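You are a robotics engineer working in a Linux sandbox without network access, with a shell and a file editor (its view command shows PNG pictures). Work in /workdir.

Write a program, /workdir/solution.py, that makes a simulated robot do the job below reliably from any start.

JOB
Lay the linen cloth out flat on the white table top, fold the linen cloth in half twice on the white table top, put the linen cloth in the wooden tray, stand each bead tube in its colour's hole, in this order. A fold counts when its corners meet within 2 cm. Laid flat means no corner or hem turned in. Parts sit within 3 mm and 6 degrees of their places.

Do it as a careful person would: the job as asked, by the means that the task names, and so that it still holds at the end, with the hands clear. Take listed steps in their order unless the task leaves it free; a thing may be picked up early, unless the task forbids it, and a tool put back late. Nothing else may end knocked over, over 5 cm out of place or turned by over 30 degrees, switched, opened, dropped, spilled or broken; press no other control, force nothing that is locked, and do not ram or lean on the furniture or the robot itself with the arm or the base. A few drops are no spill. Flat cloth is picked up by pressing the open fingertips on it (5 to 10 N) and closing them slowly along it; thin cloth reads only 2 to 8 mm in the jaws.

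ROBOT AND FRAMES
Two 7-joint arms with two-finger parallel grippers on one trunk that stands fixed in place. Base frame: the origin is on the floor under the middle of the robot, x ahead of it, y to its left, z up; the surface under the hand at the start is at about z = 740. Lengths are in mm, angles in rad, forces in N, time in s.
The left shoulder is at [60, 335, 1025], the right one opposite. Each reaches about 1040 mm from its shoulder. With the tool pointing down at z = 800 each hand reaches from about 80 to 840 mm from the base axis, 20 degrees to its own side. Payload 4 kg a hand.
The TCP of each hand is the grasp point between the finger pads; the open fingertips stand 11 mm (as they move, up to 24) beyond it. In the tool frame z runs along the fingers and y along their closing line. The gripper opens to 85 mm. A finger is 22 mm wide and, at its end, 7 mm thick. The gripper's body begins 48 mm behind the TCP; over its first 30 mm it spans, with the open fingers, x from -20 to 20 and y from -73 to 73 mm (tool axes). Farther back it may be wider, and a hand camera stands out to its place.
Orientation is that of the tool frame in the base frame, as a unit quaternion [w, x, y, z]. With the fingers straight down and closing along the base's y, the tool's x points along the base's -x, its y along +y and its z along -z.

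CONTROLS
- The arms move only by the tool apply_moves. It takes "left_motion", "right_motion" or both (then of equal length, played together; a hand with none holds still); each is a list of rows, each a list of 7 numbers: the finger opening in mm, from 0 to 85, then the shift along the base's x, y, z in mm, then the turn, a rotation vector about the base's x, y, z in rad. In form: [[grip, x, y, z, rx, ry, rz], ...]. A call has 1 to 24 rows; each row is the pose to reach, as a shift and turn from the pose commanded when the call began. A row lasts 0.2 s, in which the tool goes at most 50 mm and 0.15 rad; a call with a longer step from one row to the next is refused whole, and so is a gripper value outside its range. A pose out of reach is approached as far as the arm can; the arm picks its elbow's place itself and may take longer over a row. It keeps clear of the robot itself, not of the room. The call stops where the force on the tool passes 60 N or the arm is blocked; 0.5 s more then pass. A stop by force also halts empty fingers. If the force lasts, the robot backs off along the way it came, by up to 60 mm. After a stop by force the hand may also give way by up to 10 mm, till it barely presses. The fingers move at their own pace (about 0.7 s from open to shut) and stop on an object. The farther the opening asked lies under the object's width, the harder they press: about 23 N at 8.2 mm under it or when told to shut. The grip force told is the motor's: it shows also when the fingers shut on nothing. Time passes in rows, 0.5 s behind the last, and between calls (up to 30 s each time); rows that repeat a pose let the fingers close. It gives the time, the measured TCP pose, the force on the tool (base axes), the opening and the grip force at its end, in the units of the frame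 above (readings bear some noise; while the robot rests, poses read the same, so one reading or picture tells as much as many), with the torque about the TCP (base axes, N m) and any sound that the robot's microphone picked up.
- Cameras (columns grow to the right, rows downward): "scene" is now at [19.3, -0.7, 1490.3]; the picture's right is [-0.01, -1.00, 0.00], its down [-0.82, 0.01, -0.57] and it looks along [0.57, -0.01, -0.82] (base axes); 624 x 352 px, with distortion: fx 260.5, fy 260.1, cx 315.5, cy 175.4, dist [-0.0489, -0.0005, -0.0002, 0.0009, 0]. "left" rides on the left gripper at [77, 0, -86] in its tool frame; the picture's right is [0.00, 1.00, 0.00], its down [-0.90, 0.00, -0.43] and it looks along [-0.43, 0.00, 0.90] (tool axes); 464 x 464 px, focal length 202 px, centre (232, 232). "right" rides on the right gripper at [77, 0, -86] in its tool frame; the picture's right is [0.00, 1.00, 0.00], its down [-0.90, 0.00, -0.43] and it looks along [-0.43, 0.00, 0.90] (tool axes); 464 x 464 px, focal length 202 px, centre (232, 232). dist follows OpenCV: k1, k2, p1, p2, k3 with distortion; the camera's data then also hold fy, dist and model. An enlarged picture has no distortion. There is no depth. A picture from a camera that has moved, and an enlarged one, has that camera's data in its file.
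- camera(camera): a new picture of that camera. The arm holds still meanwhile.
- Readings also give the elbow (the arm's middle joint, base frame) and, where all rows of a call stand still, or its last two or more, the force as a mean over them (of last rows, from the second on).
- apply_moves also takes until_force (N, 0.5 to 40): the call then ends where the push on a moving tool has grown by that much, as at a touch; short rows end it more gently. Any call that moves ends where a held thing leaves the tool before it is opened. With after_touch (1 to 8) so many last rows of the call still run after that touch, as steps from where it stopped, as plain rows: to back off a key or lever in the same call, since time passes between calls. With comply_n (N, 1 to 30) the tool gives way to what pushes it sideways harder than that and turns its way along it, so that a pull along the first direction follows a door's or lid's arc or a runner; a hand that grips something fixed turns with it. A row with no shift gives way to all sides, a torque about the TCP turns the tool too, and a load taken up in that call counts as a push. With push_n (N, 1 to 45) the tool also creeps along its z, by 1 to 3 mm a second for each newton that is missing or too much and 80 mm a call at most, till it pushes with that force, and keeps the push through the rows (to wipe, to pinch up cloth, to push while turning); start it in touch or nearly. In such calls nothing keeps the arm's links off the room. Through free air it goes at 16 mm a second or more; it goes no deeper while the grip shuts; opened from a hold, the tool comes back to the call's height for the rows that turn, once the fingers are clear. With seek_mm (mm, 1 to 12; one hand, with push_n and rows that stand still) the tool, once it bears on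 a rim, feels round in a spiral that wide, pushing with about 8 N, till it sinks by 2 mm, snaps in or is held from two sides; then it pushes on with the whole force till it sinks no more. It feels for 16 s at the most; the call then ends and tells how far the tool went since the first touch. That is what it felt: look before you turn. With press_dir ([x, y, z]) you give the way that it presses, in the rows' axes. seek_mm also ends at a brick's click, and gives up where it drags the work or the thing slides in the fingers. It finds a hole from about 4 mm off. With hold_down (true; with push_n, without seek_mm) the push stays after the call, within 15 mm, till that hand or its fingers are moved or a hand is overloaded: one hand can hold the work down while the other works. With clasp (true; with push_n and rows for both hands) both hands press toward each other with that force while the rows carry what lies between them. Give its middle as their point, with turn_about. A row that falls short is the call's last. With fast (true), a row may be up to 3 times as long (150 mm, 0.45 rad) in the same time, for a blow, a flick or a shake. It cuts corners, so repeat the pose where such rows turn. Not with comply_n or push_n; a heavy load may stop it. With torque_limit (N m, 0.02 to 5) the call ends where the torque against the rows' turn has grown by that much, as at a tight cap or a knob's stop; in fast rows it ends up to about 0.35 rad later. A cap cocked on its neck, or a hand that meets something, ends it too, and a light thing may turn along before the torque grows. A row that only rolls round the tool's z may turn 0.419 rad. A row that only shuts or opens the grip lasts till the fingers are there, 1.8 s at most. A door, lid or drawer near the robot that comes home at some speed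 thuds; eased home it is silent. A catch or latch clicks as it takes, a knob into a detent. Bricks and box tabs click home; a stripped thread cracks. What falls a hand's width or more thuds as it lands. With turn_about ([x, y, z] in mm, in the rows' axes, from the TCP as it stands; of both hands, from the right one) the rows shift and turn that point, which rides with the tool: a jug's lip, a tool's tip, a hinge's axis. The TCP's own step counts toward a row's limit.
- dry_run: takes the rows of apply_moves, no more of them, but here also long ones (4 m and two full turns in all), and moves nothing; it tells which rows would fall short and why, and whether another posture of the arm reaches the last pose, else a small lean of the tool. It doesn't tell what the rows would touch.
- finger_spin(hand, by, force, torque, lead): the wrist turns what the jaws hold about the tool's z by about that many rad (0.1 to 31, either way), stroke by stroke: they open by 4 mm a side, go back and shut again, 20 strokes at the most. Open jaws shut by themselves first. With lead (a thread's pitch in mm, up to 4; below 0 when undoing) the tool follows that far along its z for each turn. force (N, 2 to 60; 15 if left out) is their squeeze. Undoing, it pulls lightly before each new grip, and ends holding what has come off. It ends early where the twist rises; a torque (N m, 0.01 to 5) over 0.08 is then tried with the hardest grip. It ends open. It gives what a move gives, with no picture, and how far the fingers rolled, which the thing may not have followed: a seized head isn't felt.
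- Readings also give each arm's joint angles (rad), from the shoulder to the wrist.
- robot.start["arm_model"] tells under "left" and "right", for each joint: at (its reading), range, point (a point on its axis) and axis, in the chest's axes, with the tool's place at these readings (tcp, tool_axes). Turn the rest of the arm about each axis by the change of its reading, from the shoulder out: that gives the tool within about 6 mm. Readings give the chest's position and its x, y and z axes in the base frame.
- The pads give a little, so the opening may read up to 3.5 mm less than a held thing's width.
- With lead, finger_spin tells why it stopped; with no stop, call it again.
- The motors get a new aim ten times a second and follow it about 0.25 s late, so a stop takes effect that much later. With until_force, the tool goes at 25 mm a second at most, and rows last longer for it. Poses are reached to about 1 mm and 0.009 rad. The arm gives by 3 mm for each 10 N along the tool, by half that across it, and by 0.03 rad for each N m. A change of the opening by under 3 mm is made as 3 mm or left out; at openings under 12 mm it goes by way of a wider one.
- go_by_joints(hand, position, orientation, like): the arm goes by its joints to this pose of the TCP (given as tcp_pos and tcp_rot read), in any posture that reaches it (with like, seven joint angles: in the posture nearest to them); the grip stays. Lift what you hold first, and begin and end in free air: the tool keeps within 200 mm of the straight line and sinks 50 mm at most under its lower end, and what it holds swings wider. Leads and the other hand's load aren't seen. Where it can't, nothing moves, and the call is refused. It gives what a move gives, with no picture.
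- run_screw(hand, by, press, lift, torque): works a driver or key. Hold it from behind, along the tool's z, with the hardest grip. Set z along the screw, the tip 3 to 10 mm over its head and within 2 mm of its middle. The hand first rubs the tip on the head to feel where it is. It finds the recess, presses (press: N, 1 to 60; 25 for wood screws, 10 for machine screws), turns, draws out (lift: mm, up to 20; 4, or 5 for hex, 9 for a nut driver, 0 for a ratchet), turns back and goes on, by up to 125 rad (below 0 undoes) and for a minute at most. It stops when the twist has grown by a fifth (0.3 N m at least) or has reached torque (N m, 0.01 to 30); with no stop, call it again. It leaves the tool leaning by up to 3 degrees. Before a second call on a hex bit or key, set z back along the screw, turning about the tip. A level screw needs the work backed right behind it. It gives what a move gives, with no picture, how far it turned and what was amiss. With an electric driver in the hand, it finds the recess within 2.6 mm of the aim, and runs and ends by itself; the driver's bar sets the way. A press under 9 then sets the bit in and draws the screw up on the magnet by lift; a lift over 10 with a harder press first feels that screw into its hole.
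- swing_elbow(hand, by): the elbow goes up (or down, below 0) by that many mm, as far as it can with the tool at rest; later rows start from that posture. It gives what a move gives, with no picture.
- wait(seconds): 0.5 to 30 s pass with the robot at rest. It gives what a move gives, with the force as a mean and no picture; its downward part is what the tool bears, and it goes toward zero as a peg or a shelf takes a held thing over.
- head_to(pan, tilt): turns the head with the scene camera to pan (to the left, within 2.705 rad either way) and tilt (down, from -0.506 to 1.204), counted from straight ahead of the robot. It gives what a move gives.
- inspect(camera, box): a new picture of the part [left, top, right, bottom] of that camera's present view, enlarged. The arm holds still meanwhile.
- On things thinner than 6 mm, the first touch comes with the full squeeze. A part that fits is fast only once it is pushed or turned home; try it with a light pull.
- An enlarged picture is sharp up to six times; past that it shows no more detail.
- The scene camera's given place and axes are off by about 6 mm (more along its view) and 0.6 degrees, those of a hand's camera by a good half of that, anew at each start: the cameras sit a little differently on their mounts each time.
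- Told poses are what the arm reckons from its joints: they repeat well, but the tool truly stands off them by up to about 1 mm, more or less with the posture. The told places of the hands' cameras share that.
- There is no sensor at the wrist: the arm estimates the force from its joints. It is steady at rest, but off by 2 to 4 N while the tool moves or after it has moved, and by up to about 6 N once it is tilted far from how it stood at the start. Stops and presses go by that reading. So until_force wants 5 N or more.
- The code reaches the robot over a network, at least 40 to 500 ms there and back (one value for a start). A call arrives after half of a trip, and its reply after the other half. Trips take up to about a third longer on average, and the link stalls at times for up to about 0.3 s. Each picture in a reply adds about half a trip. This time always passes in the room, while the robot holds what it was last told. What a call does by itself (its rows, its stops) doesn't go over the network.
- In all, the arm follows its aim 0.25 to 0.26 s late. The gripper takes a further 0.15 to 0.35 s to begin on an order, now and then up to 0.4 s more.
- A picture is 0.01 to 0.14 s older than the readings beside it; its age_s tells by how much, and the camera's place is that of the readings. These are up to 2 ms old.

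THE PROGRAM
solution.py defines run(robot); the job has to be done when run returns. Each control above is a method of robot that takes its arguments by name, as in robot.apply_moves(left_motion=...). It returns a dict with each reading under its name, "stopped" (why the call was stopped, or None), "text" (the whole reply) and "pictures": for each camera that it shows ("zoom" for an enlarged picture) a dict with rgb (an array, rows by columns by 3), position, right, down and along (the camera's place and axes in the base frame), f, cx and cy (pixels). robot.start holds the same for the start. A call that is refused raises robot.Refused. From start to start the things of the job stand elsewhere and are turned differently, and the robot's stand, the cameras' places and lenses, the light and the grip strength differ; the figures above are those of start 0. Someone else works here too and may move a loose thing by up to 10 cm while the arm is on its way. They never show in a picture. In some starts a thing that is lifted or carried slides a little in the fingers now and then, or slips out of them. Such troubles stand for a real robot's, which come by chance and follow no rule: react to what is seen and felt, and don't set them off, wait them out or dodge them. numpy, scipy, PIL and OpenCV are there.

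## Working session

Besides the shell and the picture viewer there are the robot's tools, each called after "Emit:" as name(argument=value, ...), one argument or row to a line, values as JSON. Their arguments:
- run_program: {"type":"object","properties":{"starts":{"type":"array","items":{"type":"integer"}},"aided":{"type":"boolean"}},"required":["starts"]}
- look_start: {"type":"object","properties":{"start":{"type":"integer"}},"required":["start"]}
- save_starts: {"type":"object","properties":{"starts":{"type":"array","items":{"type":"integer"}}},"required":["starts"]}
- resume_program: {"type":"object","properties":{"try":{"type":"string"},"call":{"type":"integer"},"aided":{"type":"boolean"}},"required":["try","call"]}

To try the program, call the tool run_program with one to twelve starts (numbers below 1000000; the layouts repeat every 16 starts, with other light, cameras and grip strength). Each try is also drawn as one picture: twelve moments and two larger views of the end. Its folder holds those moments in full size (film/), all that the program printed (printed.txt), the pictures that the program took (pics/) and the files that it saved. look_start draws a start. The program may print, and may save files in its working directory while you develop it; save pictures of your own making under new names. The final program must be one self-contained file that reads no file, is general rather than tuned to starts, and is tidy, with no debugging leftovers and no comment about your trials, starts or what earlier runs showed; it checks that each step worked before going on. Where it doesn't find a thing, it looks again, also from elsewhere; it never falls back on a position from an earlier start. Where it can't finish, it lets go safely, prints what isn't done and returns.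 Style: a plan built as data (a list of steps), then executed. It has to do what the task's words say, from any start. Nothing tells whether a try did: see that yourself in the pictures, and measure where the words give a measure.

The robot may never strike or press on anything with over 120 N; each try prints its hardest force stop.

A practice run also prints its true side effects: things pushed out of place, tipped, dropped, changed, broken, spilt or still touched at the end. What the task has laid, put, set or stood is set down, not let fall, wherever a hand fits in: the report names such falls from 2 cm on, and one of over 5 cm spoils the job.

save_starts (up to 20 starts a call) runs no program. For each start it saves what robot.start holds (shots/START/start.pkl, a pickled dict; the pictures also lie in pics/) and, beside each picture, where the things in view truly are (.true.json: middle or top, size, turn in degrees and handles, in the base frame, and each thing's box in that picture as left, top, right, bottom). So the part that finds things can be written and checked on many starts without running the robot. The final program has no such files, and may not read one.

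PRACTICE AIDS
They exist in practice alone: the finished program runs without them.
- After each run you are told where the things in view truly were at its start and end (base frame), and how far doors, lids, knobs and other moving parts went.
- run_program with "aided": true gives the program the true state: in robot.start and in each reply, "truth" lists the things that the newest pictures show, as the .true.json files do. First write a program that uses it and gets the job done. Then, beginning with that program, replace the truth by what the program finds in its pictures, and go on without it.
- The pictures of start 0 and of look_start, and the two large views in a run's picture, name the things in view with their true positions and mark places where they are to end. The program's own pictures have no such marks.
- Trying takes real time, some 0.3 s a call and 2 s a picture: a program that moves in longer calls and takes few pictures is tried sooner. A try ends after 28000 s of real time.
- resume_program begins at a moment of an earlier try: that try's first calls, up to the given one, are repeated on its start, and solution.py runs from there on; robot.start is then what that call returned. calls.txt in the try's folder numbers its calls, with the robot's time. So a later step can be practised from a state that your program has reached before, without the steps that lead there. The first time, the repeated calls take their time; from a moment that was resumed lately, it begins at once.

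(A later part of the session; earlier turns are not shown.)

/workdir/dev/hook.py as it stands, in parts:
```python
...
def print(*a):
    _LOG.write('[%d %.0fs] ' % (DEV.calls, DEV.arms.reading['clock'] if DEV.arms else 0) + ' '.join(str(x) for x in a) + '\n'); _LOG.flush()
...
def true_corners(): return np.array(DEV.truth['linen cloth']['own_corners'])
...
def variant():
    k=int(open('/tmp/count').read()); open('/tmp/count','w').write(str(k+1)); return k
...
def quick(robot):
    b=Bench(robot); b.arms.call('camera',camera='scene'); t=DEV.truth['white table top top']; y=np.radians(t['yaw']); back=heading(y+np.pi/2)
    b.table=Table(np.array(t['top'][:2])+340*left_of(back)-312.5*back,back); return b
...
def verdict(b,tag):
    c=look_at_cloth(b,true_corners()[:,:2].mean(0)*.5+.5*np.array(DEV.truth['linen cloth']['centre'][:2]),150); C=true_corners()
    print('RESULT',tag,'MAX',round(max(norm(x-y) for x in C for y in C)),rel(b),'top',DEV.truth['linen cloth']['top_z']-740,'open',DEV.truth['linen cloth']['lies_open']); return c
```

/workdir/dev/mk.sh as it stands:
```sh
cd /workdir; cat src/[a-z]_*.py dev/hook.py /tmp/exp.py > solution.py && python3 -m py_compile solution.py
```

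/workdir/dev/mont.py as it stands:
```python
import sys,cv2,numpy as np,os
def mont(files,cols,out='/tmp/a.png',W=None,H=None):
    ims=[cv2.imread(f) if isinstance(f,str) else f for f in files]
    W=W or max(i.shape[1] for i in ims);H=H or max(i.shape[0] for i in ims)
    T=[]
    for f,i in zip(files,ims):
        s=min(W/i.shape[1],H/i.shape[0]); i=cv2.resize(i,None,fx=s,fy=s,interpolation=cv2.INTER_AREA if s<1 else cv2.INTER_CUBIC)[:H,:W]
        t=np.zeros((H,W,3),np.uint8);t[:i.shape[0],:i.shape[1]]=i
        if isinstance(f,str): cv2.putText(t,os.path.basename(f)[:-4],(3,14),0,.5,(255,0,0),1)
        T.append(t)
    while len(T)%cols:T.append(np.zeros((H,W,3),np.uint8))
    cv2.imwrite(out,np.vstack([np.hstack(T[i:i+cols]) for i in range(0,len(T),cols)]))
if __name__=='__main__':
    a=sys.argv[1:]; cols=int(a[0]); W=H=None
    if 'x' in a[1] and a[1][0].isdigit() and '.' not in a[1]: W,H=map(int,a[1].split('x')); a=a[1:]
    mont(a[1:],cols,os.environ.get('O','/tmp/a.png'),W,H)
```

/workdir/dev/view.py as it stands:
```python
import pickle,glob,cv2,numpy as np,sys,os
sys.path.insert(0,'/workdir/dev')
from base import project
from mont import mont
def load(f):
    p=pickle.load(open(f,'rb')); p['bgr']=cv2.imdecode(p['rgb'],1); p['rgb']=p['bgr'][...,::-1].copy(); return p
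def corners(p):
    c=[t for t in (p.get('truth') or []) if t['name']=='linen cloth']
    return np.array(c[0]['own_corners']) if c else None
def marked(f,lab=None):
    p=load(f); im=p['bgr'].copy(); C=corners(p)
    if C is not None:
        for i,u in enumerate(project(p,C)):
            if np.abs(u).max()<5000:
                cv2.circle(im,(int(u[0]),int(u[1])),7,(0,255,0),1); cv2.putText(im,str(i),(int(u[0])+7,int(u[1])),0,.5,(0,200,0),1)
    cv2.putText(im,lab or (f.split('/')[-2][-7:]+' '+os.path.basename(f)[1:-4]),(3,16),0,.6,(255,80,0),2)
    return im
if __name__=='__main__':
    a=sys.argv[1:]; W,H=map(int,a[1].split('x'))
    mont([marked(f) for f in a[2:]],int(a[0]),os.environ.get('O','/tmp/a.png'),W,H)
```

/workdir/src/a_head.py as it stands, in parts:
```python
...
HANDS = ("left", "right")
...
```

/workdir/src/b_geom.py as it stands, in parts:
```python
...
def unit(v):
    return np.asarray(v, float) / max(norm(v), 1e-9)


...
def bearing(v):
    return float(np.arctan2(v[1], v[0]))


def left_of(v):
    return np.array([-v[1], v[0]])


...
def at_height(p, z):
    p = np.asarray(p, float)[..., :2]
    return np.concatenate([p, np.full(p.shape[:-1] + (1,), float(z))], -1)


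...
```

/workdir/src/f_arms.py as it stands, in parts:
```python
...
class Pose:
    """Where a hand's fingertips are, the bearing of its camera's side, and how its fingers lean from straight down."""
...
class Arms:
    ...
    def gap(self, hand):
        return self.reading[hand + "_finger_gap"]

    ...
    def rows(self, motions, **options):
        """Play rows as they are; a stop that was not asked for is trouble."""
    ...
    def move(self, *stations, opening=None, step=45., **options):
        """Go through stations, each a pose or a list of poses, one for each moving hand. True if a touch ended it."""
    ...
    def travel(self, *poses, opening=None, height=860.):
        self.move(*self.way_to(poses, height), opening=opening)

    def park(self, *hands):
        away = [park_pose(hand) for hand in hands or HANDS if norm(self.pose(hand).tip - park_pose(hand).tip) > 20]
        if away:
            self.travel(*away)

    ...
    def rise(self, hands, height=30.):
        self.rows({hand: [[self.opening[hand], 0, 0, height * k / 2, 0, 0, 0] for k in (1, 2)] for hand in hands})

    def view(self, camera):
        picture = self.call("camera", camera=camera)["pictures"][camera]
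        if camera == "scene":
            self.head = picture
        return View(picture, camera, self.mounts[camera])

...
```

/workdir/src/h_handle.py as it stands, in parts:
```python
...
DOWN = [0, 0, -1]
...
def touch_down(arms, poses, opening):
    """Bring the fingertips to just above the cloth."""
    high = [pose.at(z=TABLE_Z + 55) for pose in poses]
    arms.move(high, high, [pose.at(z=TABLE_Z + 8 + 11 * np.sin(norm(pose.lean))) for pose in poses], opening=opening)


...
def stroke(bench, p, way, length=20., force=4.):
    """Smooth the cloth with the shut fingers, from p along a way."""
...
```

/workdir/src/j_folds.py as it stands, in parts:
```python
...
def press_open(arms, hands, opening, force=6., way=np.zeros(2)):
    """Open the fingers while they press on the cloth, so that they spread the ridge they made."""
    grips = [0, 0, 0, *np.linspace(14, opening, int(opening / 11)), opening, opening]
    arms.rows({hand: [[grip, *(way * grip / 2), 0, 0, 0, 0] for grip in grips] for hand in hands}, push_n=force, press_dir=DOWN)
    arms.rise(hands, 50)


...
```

View /tmp/a.png

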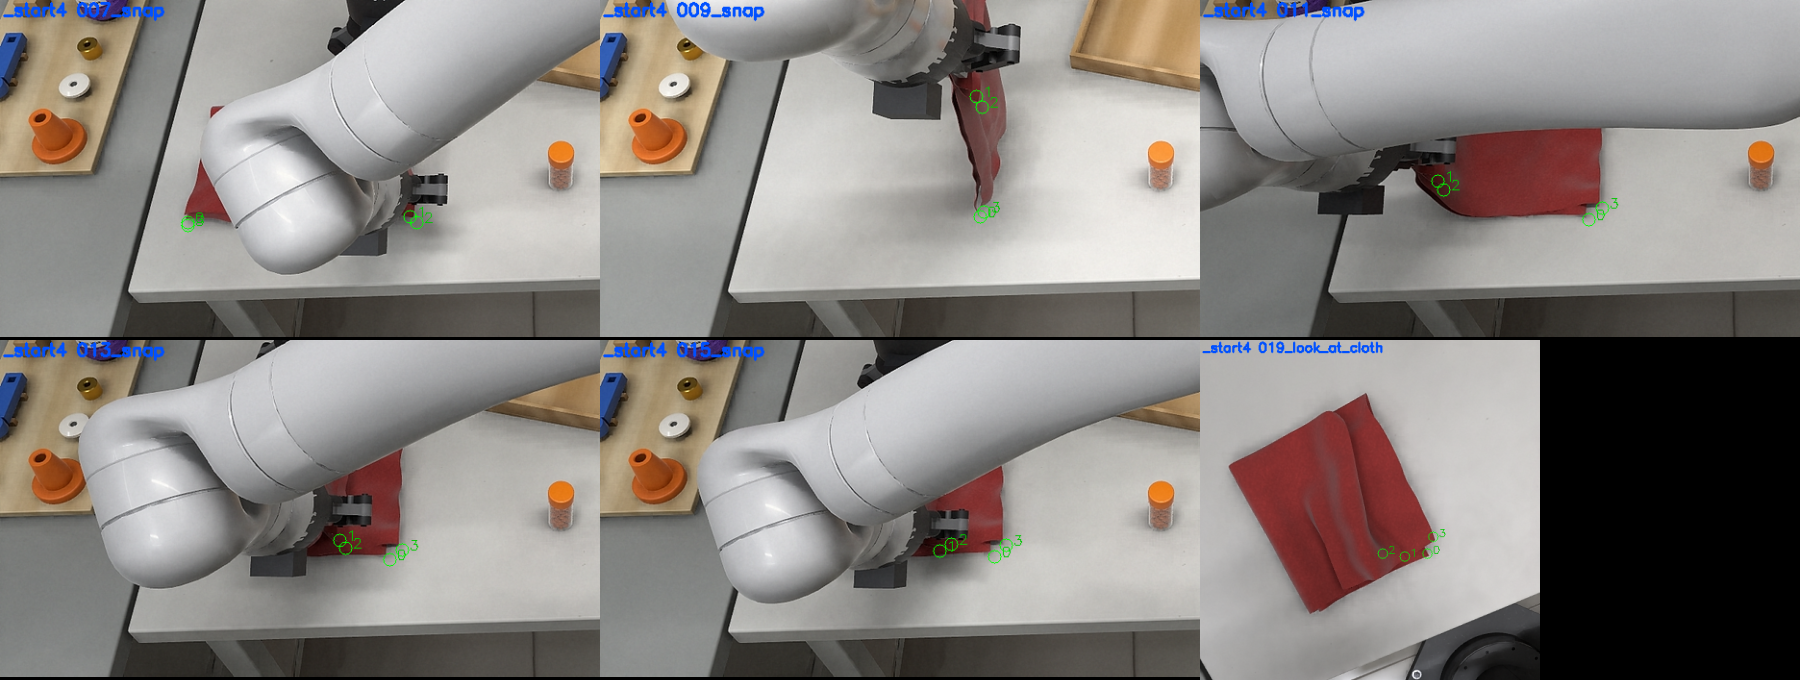

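```bash
cd /workdir; for d in runs/014_* runs/015_*; do echo "== $d: $(grep -hE '^(tent|fold1|iron|fold2|hang|D |[0-9.]+ [0-9.]+ [AB])' $d/log.txt $d/printed.txt 2>/dev/null | sed -E 's/ t[0-9]+ / /; s/area.*d \[/d[/' | cut -c1-150)"; done | head -120; sed -n '/^def run/,$p' $(ls runs/015_*/solution.py | head -1) | cut -c1-250 | tail -12
```

```text
== runs/014_start103: 58.0 60.0 B
tent [2.7, 2.7] [2.7, 2.7] [ 94. -89. -88.  92.] [ 0.4 -2.1  0.1]
hang [2.7, 2.7] [23. 27. 23. 23.]
fold1 [[407, 352, 743], [407, 342, 746], [405, 73, 742], [406, 78, 741]] 0.48 757.0 d[10, 5, 274, 269, 279, 264]
iron [[407, 352, 743], [407, 342, 746], [405, 73, 742], [406, 78, 741]] 0.48 757.0 d[10, 5, 274, 269, 279, 264]
tent2 [3.7, 3.7] [3.7, 3.1] [-105.  -88.   94.   93.]
hang [3.7, 3.1] [ 3. 21. 18. 15.]
fold2 [[390, 165, 743], [408, 155, 747], [409, 152, 742], [405, 160, 741]] 0.25 758.0 d[21, 9, 16, 6, 23, 8]
D [-7, 1] layer [11, -9] side [-8, 4] MAX 23
== runs/014_start119: 48.0 72.0 B
tent [2.2, 2.5] [2.2, 2.5] [117. -88. -95.  93.] [ 0.6 -1.7  0.3]
hang [2.2, 2.5] [ 6. 30. 22. 29.]
fold1 [[389, 340, 742], [412, 343, 749], [402, 72, 741], [411, 65, 741]] 0.47 766.0 d[24, 11, 276, 271, 268, 278]
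iron [[389, 339, 741], [419, 337, 748], [426, 71, 742], [413, 64, 741]] 0.53 763.0 d[31, 15, 276, 266, 271, 273]
tent2 [4.0, 3.6] [3.2, 3.2] [-83. -83.  89.  85.]
hang [3.2, 3.2] [16. 24. 18. 11.]
fold2 [[412, 148, 741], [422, 176, 750], [417, 168, 741], [409, 152, 741]] 0.28 764.0 d[31, 18, 5, 13, 21, 29]
D [-1, -6] layer [9, 22] side [4, 2] MAX 31
== runs/014_start135: 48.0 72.0 B
== runs/014_start151: 58.0 60.0 A
tent [2.4, 2.0] [2.4, 2.0] [  92. -103.  -93.   86.] [-2.  -1.2 -0.3]
hang [2.4, 2.0] [21. 20. 23. 30.]
fold1 [[403, 349, 743], [392, 336, 748], [413, 66, 751], [421, 78, 748]] 0.5 759.0 d[18, 15, 272, 271, 283, 260]
iron [[403, 349, 743], [392, 336, 748], [413, 66, 750], [421, 78, 748]] 0.5 759.0 d[18, 15, 272, 271, 283, 260]
tent2 [4.8] [2.4] [-104.  -89.   89.   81.]
hang [2.4] [-1. 20. 13. 19.]
fold2 [[396, 160, 754], [416, 147, 760], [415, 146, 746], [416, 159, 741]] 0.27 767.0 d[25, 14, 24, 14, 25, 22]
D [-10, 0] layer [10, -13] side [-10, 1] MAX 25
== runs/014_start167: 58.0 60.0 B
tent [2.5, 2.1] [2.5, 2.1] [ 92. -92. -90.  90.] [ 0.6 -2.   0.4]
hang [2.5, 2.1] [21. 24. 24. 25.]
fold1 [[406, 351, 741], [405, 342, 747], [409, 72, 741], [412, 74, 741]] 0.49 763.0 d[11, 4, 277, 270, 279, 268]
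iron [[407, 351, 741], [417, 342, 746], [411, 77, 741], [413, 75, 741]] 0.49 765.0 d[14, 3, 276, 265, 274, 267]
tent2 [3.6, 3.6] [3.2, 3.2] [-109.  -97.   95.   94.]
hang [3.2, 3.2] [-1. 14. 25. 14.]
fold2 [[380, 155, 741], [387, 173, 747], [416, 138, 745], [400, 153, 741]] 0.26 778.0 d[20, 22, 20, 45, 40, 25]
D [4, -16] layer [12, 2] side [-24, 18] MAX 45
== runs/014_start183: 48.0 60.0 A
tent [7.6, 2.0] [2.4, 2.0] [ 110.  -94. -105.  102.] [-0.6  0.7 -2.3]
hang [2.4, 2.0] [14. 26. 15. 19.]
fold1 [[401, 362, 744], [405, 354, 747], [392, 82, 745], [393, 86, 743]] 0.5 765.0 d[9, 5, 276, 272, 280, 268]
iron [[401, 362, 744], [421, 356, 746], [393, 90, 746], [395, 87, 746]] 0.51 762.0 d[21, 4, 275, 267, 272, 270]
tent2 [4.8] [2.4] [-86. -85.  83.  85.]
hang [2.4] [ 9. 16. 20. 12.]
fold2 [[404, 145, 747], [406, 172, 750], [421, 147, 741], [408, 149, 741]] 0.26 772.0 d[27, 13, 8, 31, 18, 25]
D [6, -14] layer [8, 12] side [-10, 10] MAX 31
== runs/014_start23: 58.0 60.0 B
tent [2.4, 1.9] [2.4, 1.9] [110. -87. -87.  89.] [-0.8 -5.1  0.7]
hang [2.4, 1.9] [26. 23. 24. 23.]
fold1 [[414, 359, 745], [423, 353, 749], [410, 80, 741], [411, 83, 741]] 0.5 764.0 d[12, 3, 276, 273, 279, 270]
iron [[414, 359, 745], [423, 353, 749], [410, 80, 741], [411, 83, 741]] 0.5 764.0 d[12, 3, 276, 273, 279, 270]
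tent2 [3.1, 3.1] [2.9, 3.1] [-98. -93.  95.  91.]
hang [2.9, 3.1] [-2. 17. 17. 16.]
fold2 [[386, 164, 744], [404, 157, 748], [411, 151, 742], [411, 154, 743]] 0.27 764.0 d[20, 3, 27, 11, 28, 9]
D [-9, 2] layer [9, -5] side [-16, 8] MAX 28
== runs/014_start39: 58.0 72.0 A
tent [3.2, 4.0] [2.2, 2.2] [107. -83. -78.  96.] [-0.1 -0.5 -0.1]
hang [2.2, 2.2] [22. 29. 44. 16.]
fold1 [[403, 364, 743], [415, 339, 746], [422, 71, 743], [395, 92, 741]] 0.53 761.0 d[28, 34, 272, 268, 294, 248]
iron [[403, 364, 743], [415, 339, 746], [422, 71, 743], [395, 92, 741]] 0.53 761.0 d[28, 34, 272, 268, 294, 248]
tent2 [2.9] [2.9] [-92. -70.  88.  78.]
hang [2.9] [ 6. 33.  9. 13.]
fold2 [[410, 140, 745], [434, 151, 750], [415, 159, 741], [416, 143, 744]] 0.28 768.0 d[27, 16, 7, 22, 20, 21]
D [-12, 2] layer [12, 14] side [6, -6] MAX 27
== runs/014_start55: 58.0 60.0 B
tent [2.9, 3.2] [2.9, 2.9] [ 91. -91. -93.  92.] [-0.9  0.5  1.6]
hang [2.9, 2.9] [23. 25. 24. 26.]
fold1 [[404, 356, 742], [404, 347, 746], [411, 74, 742], [413, 82, 741]] 0.47 765.0 d[10, 8, 274, 273, 282, 265]
iron [[404, 356, 742], [404, 347, 746], [411, 74, 742], [413, 82, 741]] 0.47 765.0 d[10, 8, 274, 273, 282, 265]
tent2 [4.0, 10.4] [3.2, 10.0] [-107.  -99.   99.   92.]
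hang [3.2, 3.2] [-6. 16. 16. 17.]
fold2 [[384, 158, 741], [403, 146, 747], [412, 139, 744], [413, 147, 743]] 0.26 764.0 d[23, 8, 31, 12, 34, 11]
D [-10, 2] layer [9, -10] side [-19, 9] MAX 34
== runs/014_start7: 48.0 60.0 B
tent [1.9, 2.4] [1.9, 2.4] [ 120.  -89. -105.  107.] [-2.3 -0.8  0.5]
hang [1.9, 2.4] [-3. 27. 14. 17.]
fold1 [[379, 349, 742], [407, 352, 746], [390, 84, 741], [395, 73, 741]] 0.52 753.0 d[28, 12, 276, 269, 265, 279]
iron [[379, 349, 742], [407, 352, 746], [390, 84, 741], [395, 73, 741]] 0.52 753.0 d[28, 12, 276, 269, 265, 279]
tent2 [3.6, 4.1] [2.9, 3.6] [-89. -98.  80.  90.]
hang [2.9, 3.6] [17. 26. 29. 14.]
fold2 [[402, 165, 745], [410, 179, 748], [417, 155, 743], [402, 167, 741]] 0.26 766.0 d[16, 19, 4, 25, 18, 16]
D [4, -13] layer [12, 1] side [-4, 11] MAX 25
== runs/014_start71: 48.0 60.0 A
tent [3.1, 2.3] [2.7, 2.3] [ 109.  -90. -104.  106.] [ 0.3  0.  -1.1]
hang [2.7, 2.3] [36. 29. 13. 14.]
fold1 [[415, 367, 741], [417, 356, 746], [392, 85, 741], [397, 91, 741]] 0.48 763.0 d[12, 8, 277, 272, 283, 266]
iron [[415, 367, 741], [418, 356, 746], [393, 86, 741], [397, 90, 741]] 0.5 764.0 d[12, 6, 278, 271, 282, 267]
tent2 [3.6] [2.7] [-112.  -99.   94.   91.]
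hang [2.7] [-9. 14. 20. -9.]
fold2 [[385, 150, 741], [406, 142, 747], [420, 129, 746], [387, 163, 743]] 0.28 769.0 d[23, 47, 13, 19, 41, 29]
D [6, -13] layer [27, -21] side [-8, 0] MAX 47
== runs/014_start87: 58.0 72.0 B
tent [2.8, 2.5] [2.8, 2.5] [ 92. -90. -85.  92.] [ 0.2 -1.3  0.6]
hang [2.8, 2.5] [22. 23. 22. 23.]
fold1 [[409, 348, 742], [409, 340, 746], [417, 67, 741], [420, 72, 741]] 0.47 759.0 d[9, 6, 276, 273, 281, 268]
iron [[409, 348, 742], [409, 340, 746], [417, 67, 741], [420, 72, 741]] 0.47 759.0 d[9, 6, 276, 273, 281, 268]
tent2 [5.9, 3.1] [2.8, 3.1] [-82. -67.  82.  91.]
hang [2.8, 3.1] [10. 28. 19. 11.]
fold2 [[400, 154, 742], [410, 151, 748], [412, 156, 741], [404, 165, 741]] 0.24 763.0 d[12, 12, 12, 9, 12, 17]
D [-1, -3] layer [9, -6] side [-3, -8] MAX 17
== runs/015_start103: tent [6.1, 2.4] [2.4, 2.4] [ 89. -86. -84.  84.]
hang [2.4, 2.4] [20. 21. 24. 27.]
fold1 [[407, 353, 742], [406, 344, 746], [406, 71, 741], [414, 78, 741]] 0.48 763.0 d[10, 11, 275, 273, 282, 266]
tent2 8.8 8.5 [[-62.0, -8.0, -32.0], [-51.0, -20.0, -44.0]]
fold2 [[323, 163, 711], [430, 326, 741], [449, 247, 749], [409, 134, 742]] 0.35 777.0 d[197, 120, 96, 82, 156, 193]
D [-34, -25] layer [74, 138] side [-52, 54] MAX 197
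== runs/015_start119: tent [5.8, 2.5] [2.5, 2.5] [ 88. -82. -90.  87.]
hang [2.5, 2.5] [20. 20. 24. 20.]
fold1 [[413, 353, 741], [410, 337, 746], [424, 63, 741], [413, 76, 741]] 0.47 766.0 d[17, 17, 277, 274, 290, 261]
tent2 4.0 2.9 [[-32.0, -15.0, 5.0], [-38.0, -17.0, -14.0]]
fold2 [[350, 297, 743], [378, 313, 741], [405, 303, 743], [433, 312, 744]] 0.24 799.0 d[32, 29, 84, 29, 55, 55]
D [-28, -12] layer [0, 4] side [-55, -2] MAX 84
== runs/015_start151: tent [2.8, 2.4] [2.8, 2.4] [ 87. -82. -89.  86.]
hang [2.8, 2.4] [18. 21. 19. 24.]
fold1 [[410, 352, 743], [412, 344, 746], [407, 73, 748], [411, 77, 746]] 0.46 756.0 d[9, 6, 275, 271, 279, 267]
tent2 4.4 2.4 [[-59.0, -26.0, -12.0], [-58.0, -22.0, -8.0]]
fold2 [[366, 261, 741], [406, 290, 741], [417, 277, 742], [423, 276, 747]] 0.27 780.0 d[49, 8, 59, 17, 53, 23]
D [-23, -14] layer [17, 15] side [-34, -1] MAX 59
== runs/015_start167: tent [5.1, 2.9] [2.5, 2.9] [ 86. -87. -83.  87.]
hang [2.5, 2.9] [20. 21. 45. 26.]
    q=pose(mr-a*w+y*u,az(u)); b.go({h:[at(q,z=830)]},g=g); nip2(b,{h:q},g,f,749); gs=b.gap(h); rise(b,[h]); b.go({h:[at(q,z=785)]},step=15); b.cam('left','tent2')
    print('tent2',gs,b.gap(h),np.round(b.corners()-b.tip(h))[2:].tolist())
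    Lm=273-a-g/2; P=lambda s,z,t=150:pose(v3(o+t*rt+s*bk,z),az(rt))
    b.go({h:[at(q,q[:2]-40*w[:2],z=880),at(q,q[:2]-80*w[:2],z=740+Lm+30),P(-50,740+Lm+30)]},step=35)
    b.go({'right':[pose([330,-100,930],1.2,.5*dirv(1.2))]}); b.zoom_at('right',b.tip(h)-[0,0,80],190,'hang2')
    b.go({h:[P(-50,740+Lm-60),P(10,740+Lm-90),P(100,740+90),P(175,740+75)]},step=22); b.cam('left'); C=b.corners(); print('dragged',np.round(C).tolist())
    s=175+25-((C[0]+C[1])/2-o)@bk; b.go({h:[P(s,740+75)]},step=15); b.zoom_at('right',b.tip(h)-[60,0,50],150,'half')
    for k,(back,z) in enumerate(((35,50),(8,24),(0,10))):
        b.cam('left'); C=b.corners(); m=(C[0]+C[1])/2; tgt=m+(a+g/2+back)*bk+y*rt; print('aim',np.round(C).tolist())
        b.go({h:[pose(v3(tgt,740+z+4),az(rt))]},step=12)
    b.zoom_at('right',b.tip(h),120,'down'); print('down',np.round(b.corners()).tolist())
    press_open(b,[h],g+6,6,-bk); c=look(b,'fold2'); print(*modes(b.corners(),bk))
```

```bash
cd /workdir; cat > /tmp/exp.py <<'EOF'
V=[[(60,24,10),(60,12,10),(60,6,10),(44,24,10),(80,24,10)],[(60,24,4),(44,12,4),(60,35,10),(80,12,10)]]
def nip(arms,poses,g,f,st):
    touch_down(arms,poses,g); o=[g]*(6 if f>15 else 4)+list(np.arange(g-st,11,-st))+[0,0]
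    arms.rows({p.hand:[[x,0,0,0,0,0,0] for x in o] for p in poses},push_n=f,press_dir=DOWN)
def run(robot):
    b=quick(robot); arms=b.arms; T=b.table
    for g,f,st in V[variant()]:
        C=true_corners()[:,:2]; A=(C[1]+C[2])/2; B=(C[0]+C[3])/2; u=unit(A-B); w=-left_of(u); w*=np.sign(w@T.back); m=(A+B)/2
        a={'right':19,'left':116}
        def at(z): return [Pose(h,at_height(m+a[h]*w,740+z),bearing(w),-{'left':.2,'right':-.5}[h]*w) for h in HANDS]
        def ext(tag):
            C=true_corners(); e=np.abs((C[:,:2]-m)@u); y=(C[:,:2]-m)@w
            print(tag,[arms.gap(h) for h in HANDS],e.round(),'L %.1f D %.1f S %.1f'%((e[3]+e[2]-e[0]-e[1])/2,(e[2]-e[1]-e[3]+e[0])/2,(e[1]+e[2]-e[0]-e[3])/2),'y',y.round())
        print('g,f,st',g,f,st); ext('before')
        arms.travel(*at(55),opening=g,height=800); nip(arms,at(0),g,f,st); arms.view('scene'); ext('closed'); arms.rise(HANDS); arms.move(at(50),step=15); arms.view('scene'); ext('tent'); arms.view('right')
        arms.move(at(12),step=12); press_open(arms,HANDS,85,6); 
        for p in (-1,1): stroke(b,m+p*95*u+40*w,p*u,30)
        arms.view('scene'); arms.park('left') if 0 else None
    verdict(b,'')
EOF
echo 0 > /tmp/count; sh dev/mk.sh
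```

```text
(no output)
```

Emit:
resume_program(
  try="023_start4",
  call=127,
  aided=true,
)

```text
start 4: the program crashed; ended at 527 s after 91 calls; force stops 0; side effects: kit cloth is still touched; picture: runs/029_start4/film.png
truly, at the start (base frame, mm): linen cloth middle [567.0, 162.0, 760.0], its own corners [[488.0, 203.0, 762.0], [552.0, 154.0, 741.0], [514.0, 107.0, 741.0], [656.0, 209.0, 741.0]], 23% lying open; white table top top [672.0, 23.0, 740.0], turned -90.0 degrees; wooden tray top [670.0, -54.0, 745.0], turned 165.0 degrees; wooden tray middle [663.0, -78.0, 754.0], turned 165.0 degrees; bead tube middle [460.0, -34.0, 768.0], turned -60.0 degrees; bead tube middle [493.0, -203.0, 768.0], turned -27.0 degrees; bead tube middle [737.0, -282.0, 768.0], turned -27.0 degrees; bead tube middle [562.0, -262.0, 768.0], turned 70.0 degrees; cone holder middle [513.0, 468.0, 774.0], turned -90.0 degrees; tension disc middle [577.0, 468.0, 762.0], turned -90.0 degrees; tension weight middle [629.0, 468.0, 759.0], turned -90.0 degrees; violet cord cone middle [693.0, 468.0, 813.0], turned -90.0 degrees; spooler parts board middle [605.0, 508.0, 757.0], turned -90.0 degrees; tension disc middle [511.0, 548.0, 762.0], turned -90.0 degrees; guide arm middle [604.0, 548.0, 765.0], turned -90.0 degrees; guide mast middle [695.0, 548.0, 835.0], turned -90.0 degrees
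truly, at the end (base frame, mm): linen cloth middle [465.0, 275.0, 748.0], its own corners [[386.0, 358.0, 746.0], [425.0, 166.0, 744.0], [413.0, 178.0, 741.0], [398.0, 371.0, 745.0]], 35% lying open; wooden tray middle [663.0, -78.0, 754.0], turned 165.0 degrees; bead tube middle [737.0, -282.0, 768.0], turned -27.0 degrees; bead tube middle [562.0, -262.0, 768.0], turned 70.0 degrees; cone holder middle [513.0, 468.0, 774.0], turned -90.0 degrees; tension disc middle [577.0, 468.0, 762.0], turned -90.0 degrees; tension weight middle [629.0, 468.0, 759.0], turned -90.0 degrees; spooler parts board middle [605.0, 508.0, 757.0], turned -90.0 degrees; violet cord cone middle [693.0, 468.0, 813.0], turned -90.0 degrees; tension disc middle [511.0, 548.0, 762.0], turned -90.0 degrees; guide arm middle [604.0, 548.0, 765.0], turned -90.0 degrees; guide mast middle [695.0, 548.0, 835.0], turned -90.0 degrees
Traceback (most recent call last):
  File "solution.py", line 1339, in run
    arms.travel(*at(55),opening=g,height=800); nip(arms,at(0),g,f,st); arms.view('scene'); ext('closed'); arms.rise(HANDS); arms.move(at(50),step=15); arms.view('scene'); ext('tent'); arms.view('right')
                                                                                                                            ~~~~~~~~~^^^^^^^^^^^^^^^^
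  File "solution.py", line 615, in move
    if self.rows(self.rows_along(way[first:first + 25], opening), **options):
       ~~~~~~~~~^^^^^^^^^^^^^^^^^^^^^^^^^^^^^^^^^^^^^^^^^^^^^^^^^^^^^^^^^^^^
  File "solution.py", line 594, in rows
    raise Slip("what was held has left the fingers")
<run_path>.Slip: what was held has left the fingers
```

```bash
cd /workdir; r=$(ls -d runs/* | tail -1); cat $r/log.txt | cut -c1-150; python3 dev/view.py 3 400x400 $(ls $r/d*run.pkl | awk 'NR%4==3') $(ls $r/d*look*)
```

```text
[1 306s] g,f,st 60 24 10
[1 306s] before [85.3, 85.3] [140. 135. 140. 136.] L 0.3 D 4.6 S 0.0 y [ 2. -1.  1. -2.]
[5 325s] closed [3.5, 3.5] [116. 101. 106. 115.] L 2.4 D 3.6 S -12.3 y [10. -3. -2.  6.]
[8 328s] tent [3.5, 3.2] [89. 90. 96. 89.] L 2.8 D 3.1 S 4.7 y [-1. -1.  1. -6.]
[22 353s] g,f,st 60 12 10
[22 353s] before [0.0, 85.3] [130. 129. 128. 126.] L -2.5 D 1.4 S 0.0 y [ 2.  1. -1. -2.]
[26 365s] closed [3.2, 7.5] [116.  99. 100. 111.] L -2.0 D 2.9 S -13.9 y [16.  1. -1. 12.]
[29 367s] tent [2.9, 6.7] [100.  89.  90.  95.] L -1.9 D 2.9 S -7.7 y [15.  7.  6. 10.]
[43 391s] g,f,st 60 6 10
[43 391s] before [0.0, 85.3] [134. 137. 123. 125.] L -11.6 D -2.7 S 0.0 y [ 2.  5. -5. -2.]
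[47 408s] closed [4.1, 3.2] [109. 105.  90.  99.] L -12.1 D -2.2 S -6.7 y [  1.  -2. -11.  -2.]
[50 410s] tent [4.1, 3.2] [93. 92. 77. 84.] L -12.1 D -3.2 S -4.6 y [ 2. -2. -9. -1.]
[64 436s] g,f,st 44 24 10
[64 436s] before [0.0, 85.3] [134. 137. 122. 125.] L -11.8 D -2.9 S -0.0 y [ 1.  4. -4. -1.]
[68 452s] closed [4.1, 3.5] [111. 115. 100. 108.] L -8.5 D -6.3 S -1.9 y [-0. 11.  1.  3.]
[71 454s] tent [2.3, 3.2] [ 93. 107.  93.  93.] L -7.1 D -6.8 S 6.6 y [-11.   9.  -1.  -7.]
[85 480s] g,f,st 80 24 10
[85 480s] before [0.0, 85.3] [131. 138. 124. 131.] L -7.2 D -7.0 S 0.0 y [-7.  4. -4.  7.]
[89 524s] closed [87.9, 87.9] [85. 98. 86. 99.] L 0.8 D -13.0 S -0.1 y [-16.   9.  -3.  -2.]
[91 527s] STOPPED stopped in row 4 (left hand): the held thing left the tool; the commanded pose is now the measured onels: cannot access 'runs/029_start4/d*look*': No such file or directory
```

View /tmp/a.png

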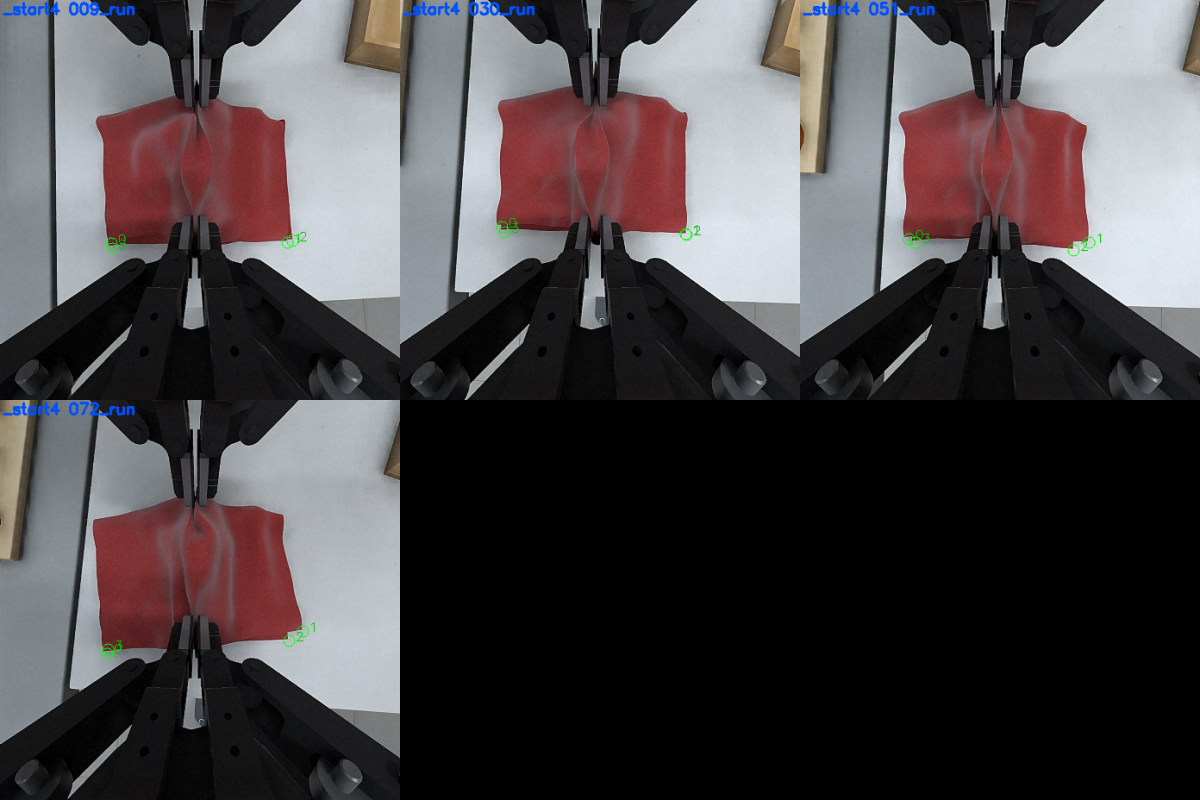

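```bash
cd /workdir; sed -n '/^def run/,$p' $(ls runs/013_*/solution.py | head -1) | cut -c1-280 | tail -14; for d in runs/013_*; do grep -hE '^(fold2|tray|intray|end|D )' $d/log.txt $d/printed.txt 2>/dev/null | sed -E 's/ t[0-9]+ / /; s/area.*d \[/d[/; s/\[\[.*\]\]//' | cut -c1-90 | tr '\n' '|'; echo; done
```

```text
    print('tent',gs,[b.gap(h) for h in SG],np.round((b.corners()-mid)@u))
    over_edge(b,Q,o,bk,137-g/2,150); letgo(b,SG,bk,754,g/2+10); c=look(b,'fold1'); h='left'
    C=b.corners(); C[:,2]=740; ml,mr=(C[0]+C[1])/2,(C[2]+C[3])/2; w=unit(mr-ml); u=np.array([-w[1],w[0],0])
    p=(ml+mr)/2+66*u; Q={h:pose(p,az(u))}; b.go({h:[at(Q[h],z=820)]},g=g2); nip2(b,Q,g2,f,748); gs=b.gap(h); rise(b,[h]); b.go({h:[at(Q[h],z=785)]},step=15); b.cam('left','tent2'); b.cam('scene')
    print('tent2',gs,b.gap(h),np.round((b.corners()-p)@w))
    Q={h:pose(p,az(bk)+np.pi/2)}; over_edge(b,Q,o,bk,137-g2/2,150); letgo(b,[h],bk,757,g2/2+10); c=look(b,'fold2')
    r=cv2.minAreaRect(c.astype(np.float32)); print(np.round(r[1])); cen=v3(r[0],740); p=cen+bk*(((c-cen[:2])@bk[:2]).max()-a)
    Q={h:pose(p,az(bk)+np.pi/2)}; b.go({h:[at(Q[h],z=860)]},g=g3); nip2(b,Q,g3,f,756); gs=b.gap(h); rise(b,[h]); H=137-a-g3/2+10
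    T=[t for t in b.truth if t['name']=='wooden tray' and 'top' in t][0]; ty=np.radians(T['yaw']); ty-=np.pi/2*np.round((ty-az(rt))/(np.pi/2)); v=dirv(ty)
    b.go({h:[at(Q[h],Q[h][:2]-50*bk[:2],z=740+H+45)]},step=25); print('hang3',gs,b.gap(h),np.round(b.corners()[:,2]-740)); b.zoom_at('scene',b.tip(h)-[0,0,50],150,'hang3')
    Q={h:pose(v3(T['top'],930),ty+np.pi/2)}; b.go(seq([shift(Q,-135*v,740+H+45)]),step=25); end=68-a-g3/2
    b.go(seq([shift(Q,s*v,z) for s,z in((-135,740+H+5),(-70,820),(-20,795),(end,775),(end,757))]),step=18); print('down',np.round(b.corners()))
    b.call('apply_moves',left_motion=[[float(x),float(v[0]*x/2),float(v[1]*x/2),0,0,0,0] for x in [0,0]+list(np.linspace(14,g3,5))+[g3]],push_n=6,press_dir=[0,0,-1]); b.grip[h]=g3; rise(b,[h],50)
    look(b,'tray',v3(T['top'],740))
fold2  0.26 769.0 d[17, 20, 8, 12, 26, 11]|tray  0.22 780.0 d[11, 22, 9, 16, 21, 13]|
fold2  0.26 777.0 d[17, 21, 31, 20, 10, 36]|tray  0.23 784.0 d[31, 29, 15, 17, 19, 33]|
fold2  0.28 765.0 d[49, 10, 2, 40, 12, 49]|tray  0.24 777.0 d[30, 9, 5, 34, 12, 28]|
fold2  0.25 782.0 d[22, 20, 18, 18, 32, 8]|tray  0.2 793.0 d[18, 10, 15, 20, 9, 15]|
fold2  0.27 765.0 d[24, 30, 12, 9, 19, 32]|tray  0.25 777.0 d[20, 24, 5, 21, 19, 24]|

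fold2  0.25 777.0 d[24, 20, 30, 30, 45, 12]|tray  0.23 784.0 d[22, 19, 29, 25, 35, 9]|
fold2  0.26 769.0 d[20, 9, 25, 9, 27, 10]|tray  0.25 776.0 d[16, 14, 17, 7, 19, 9]|
```

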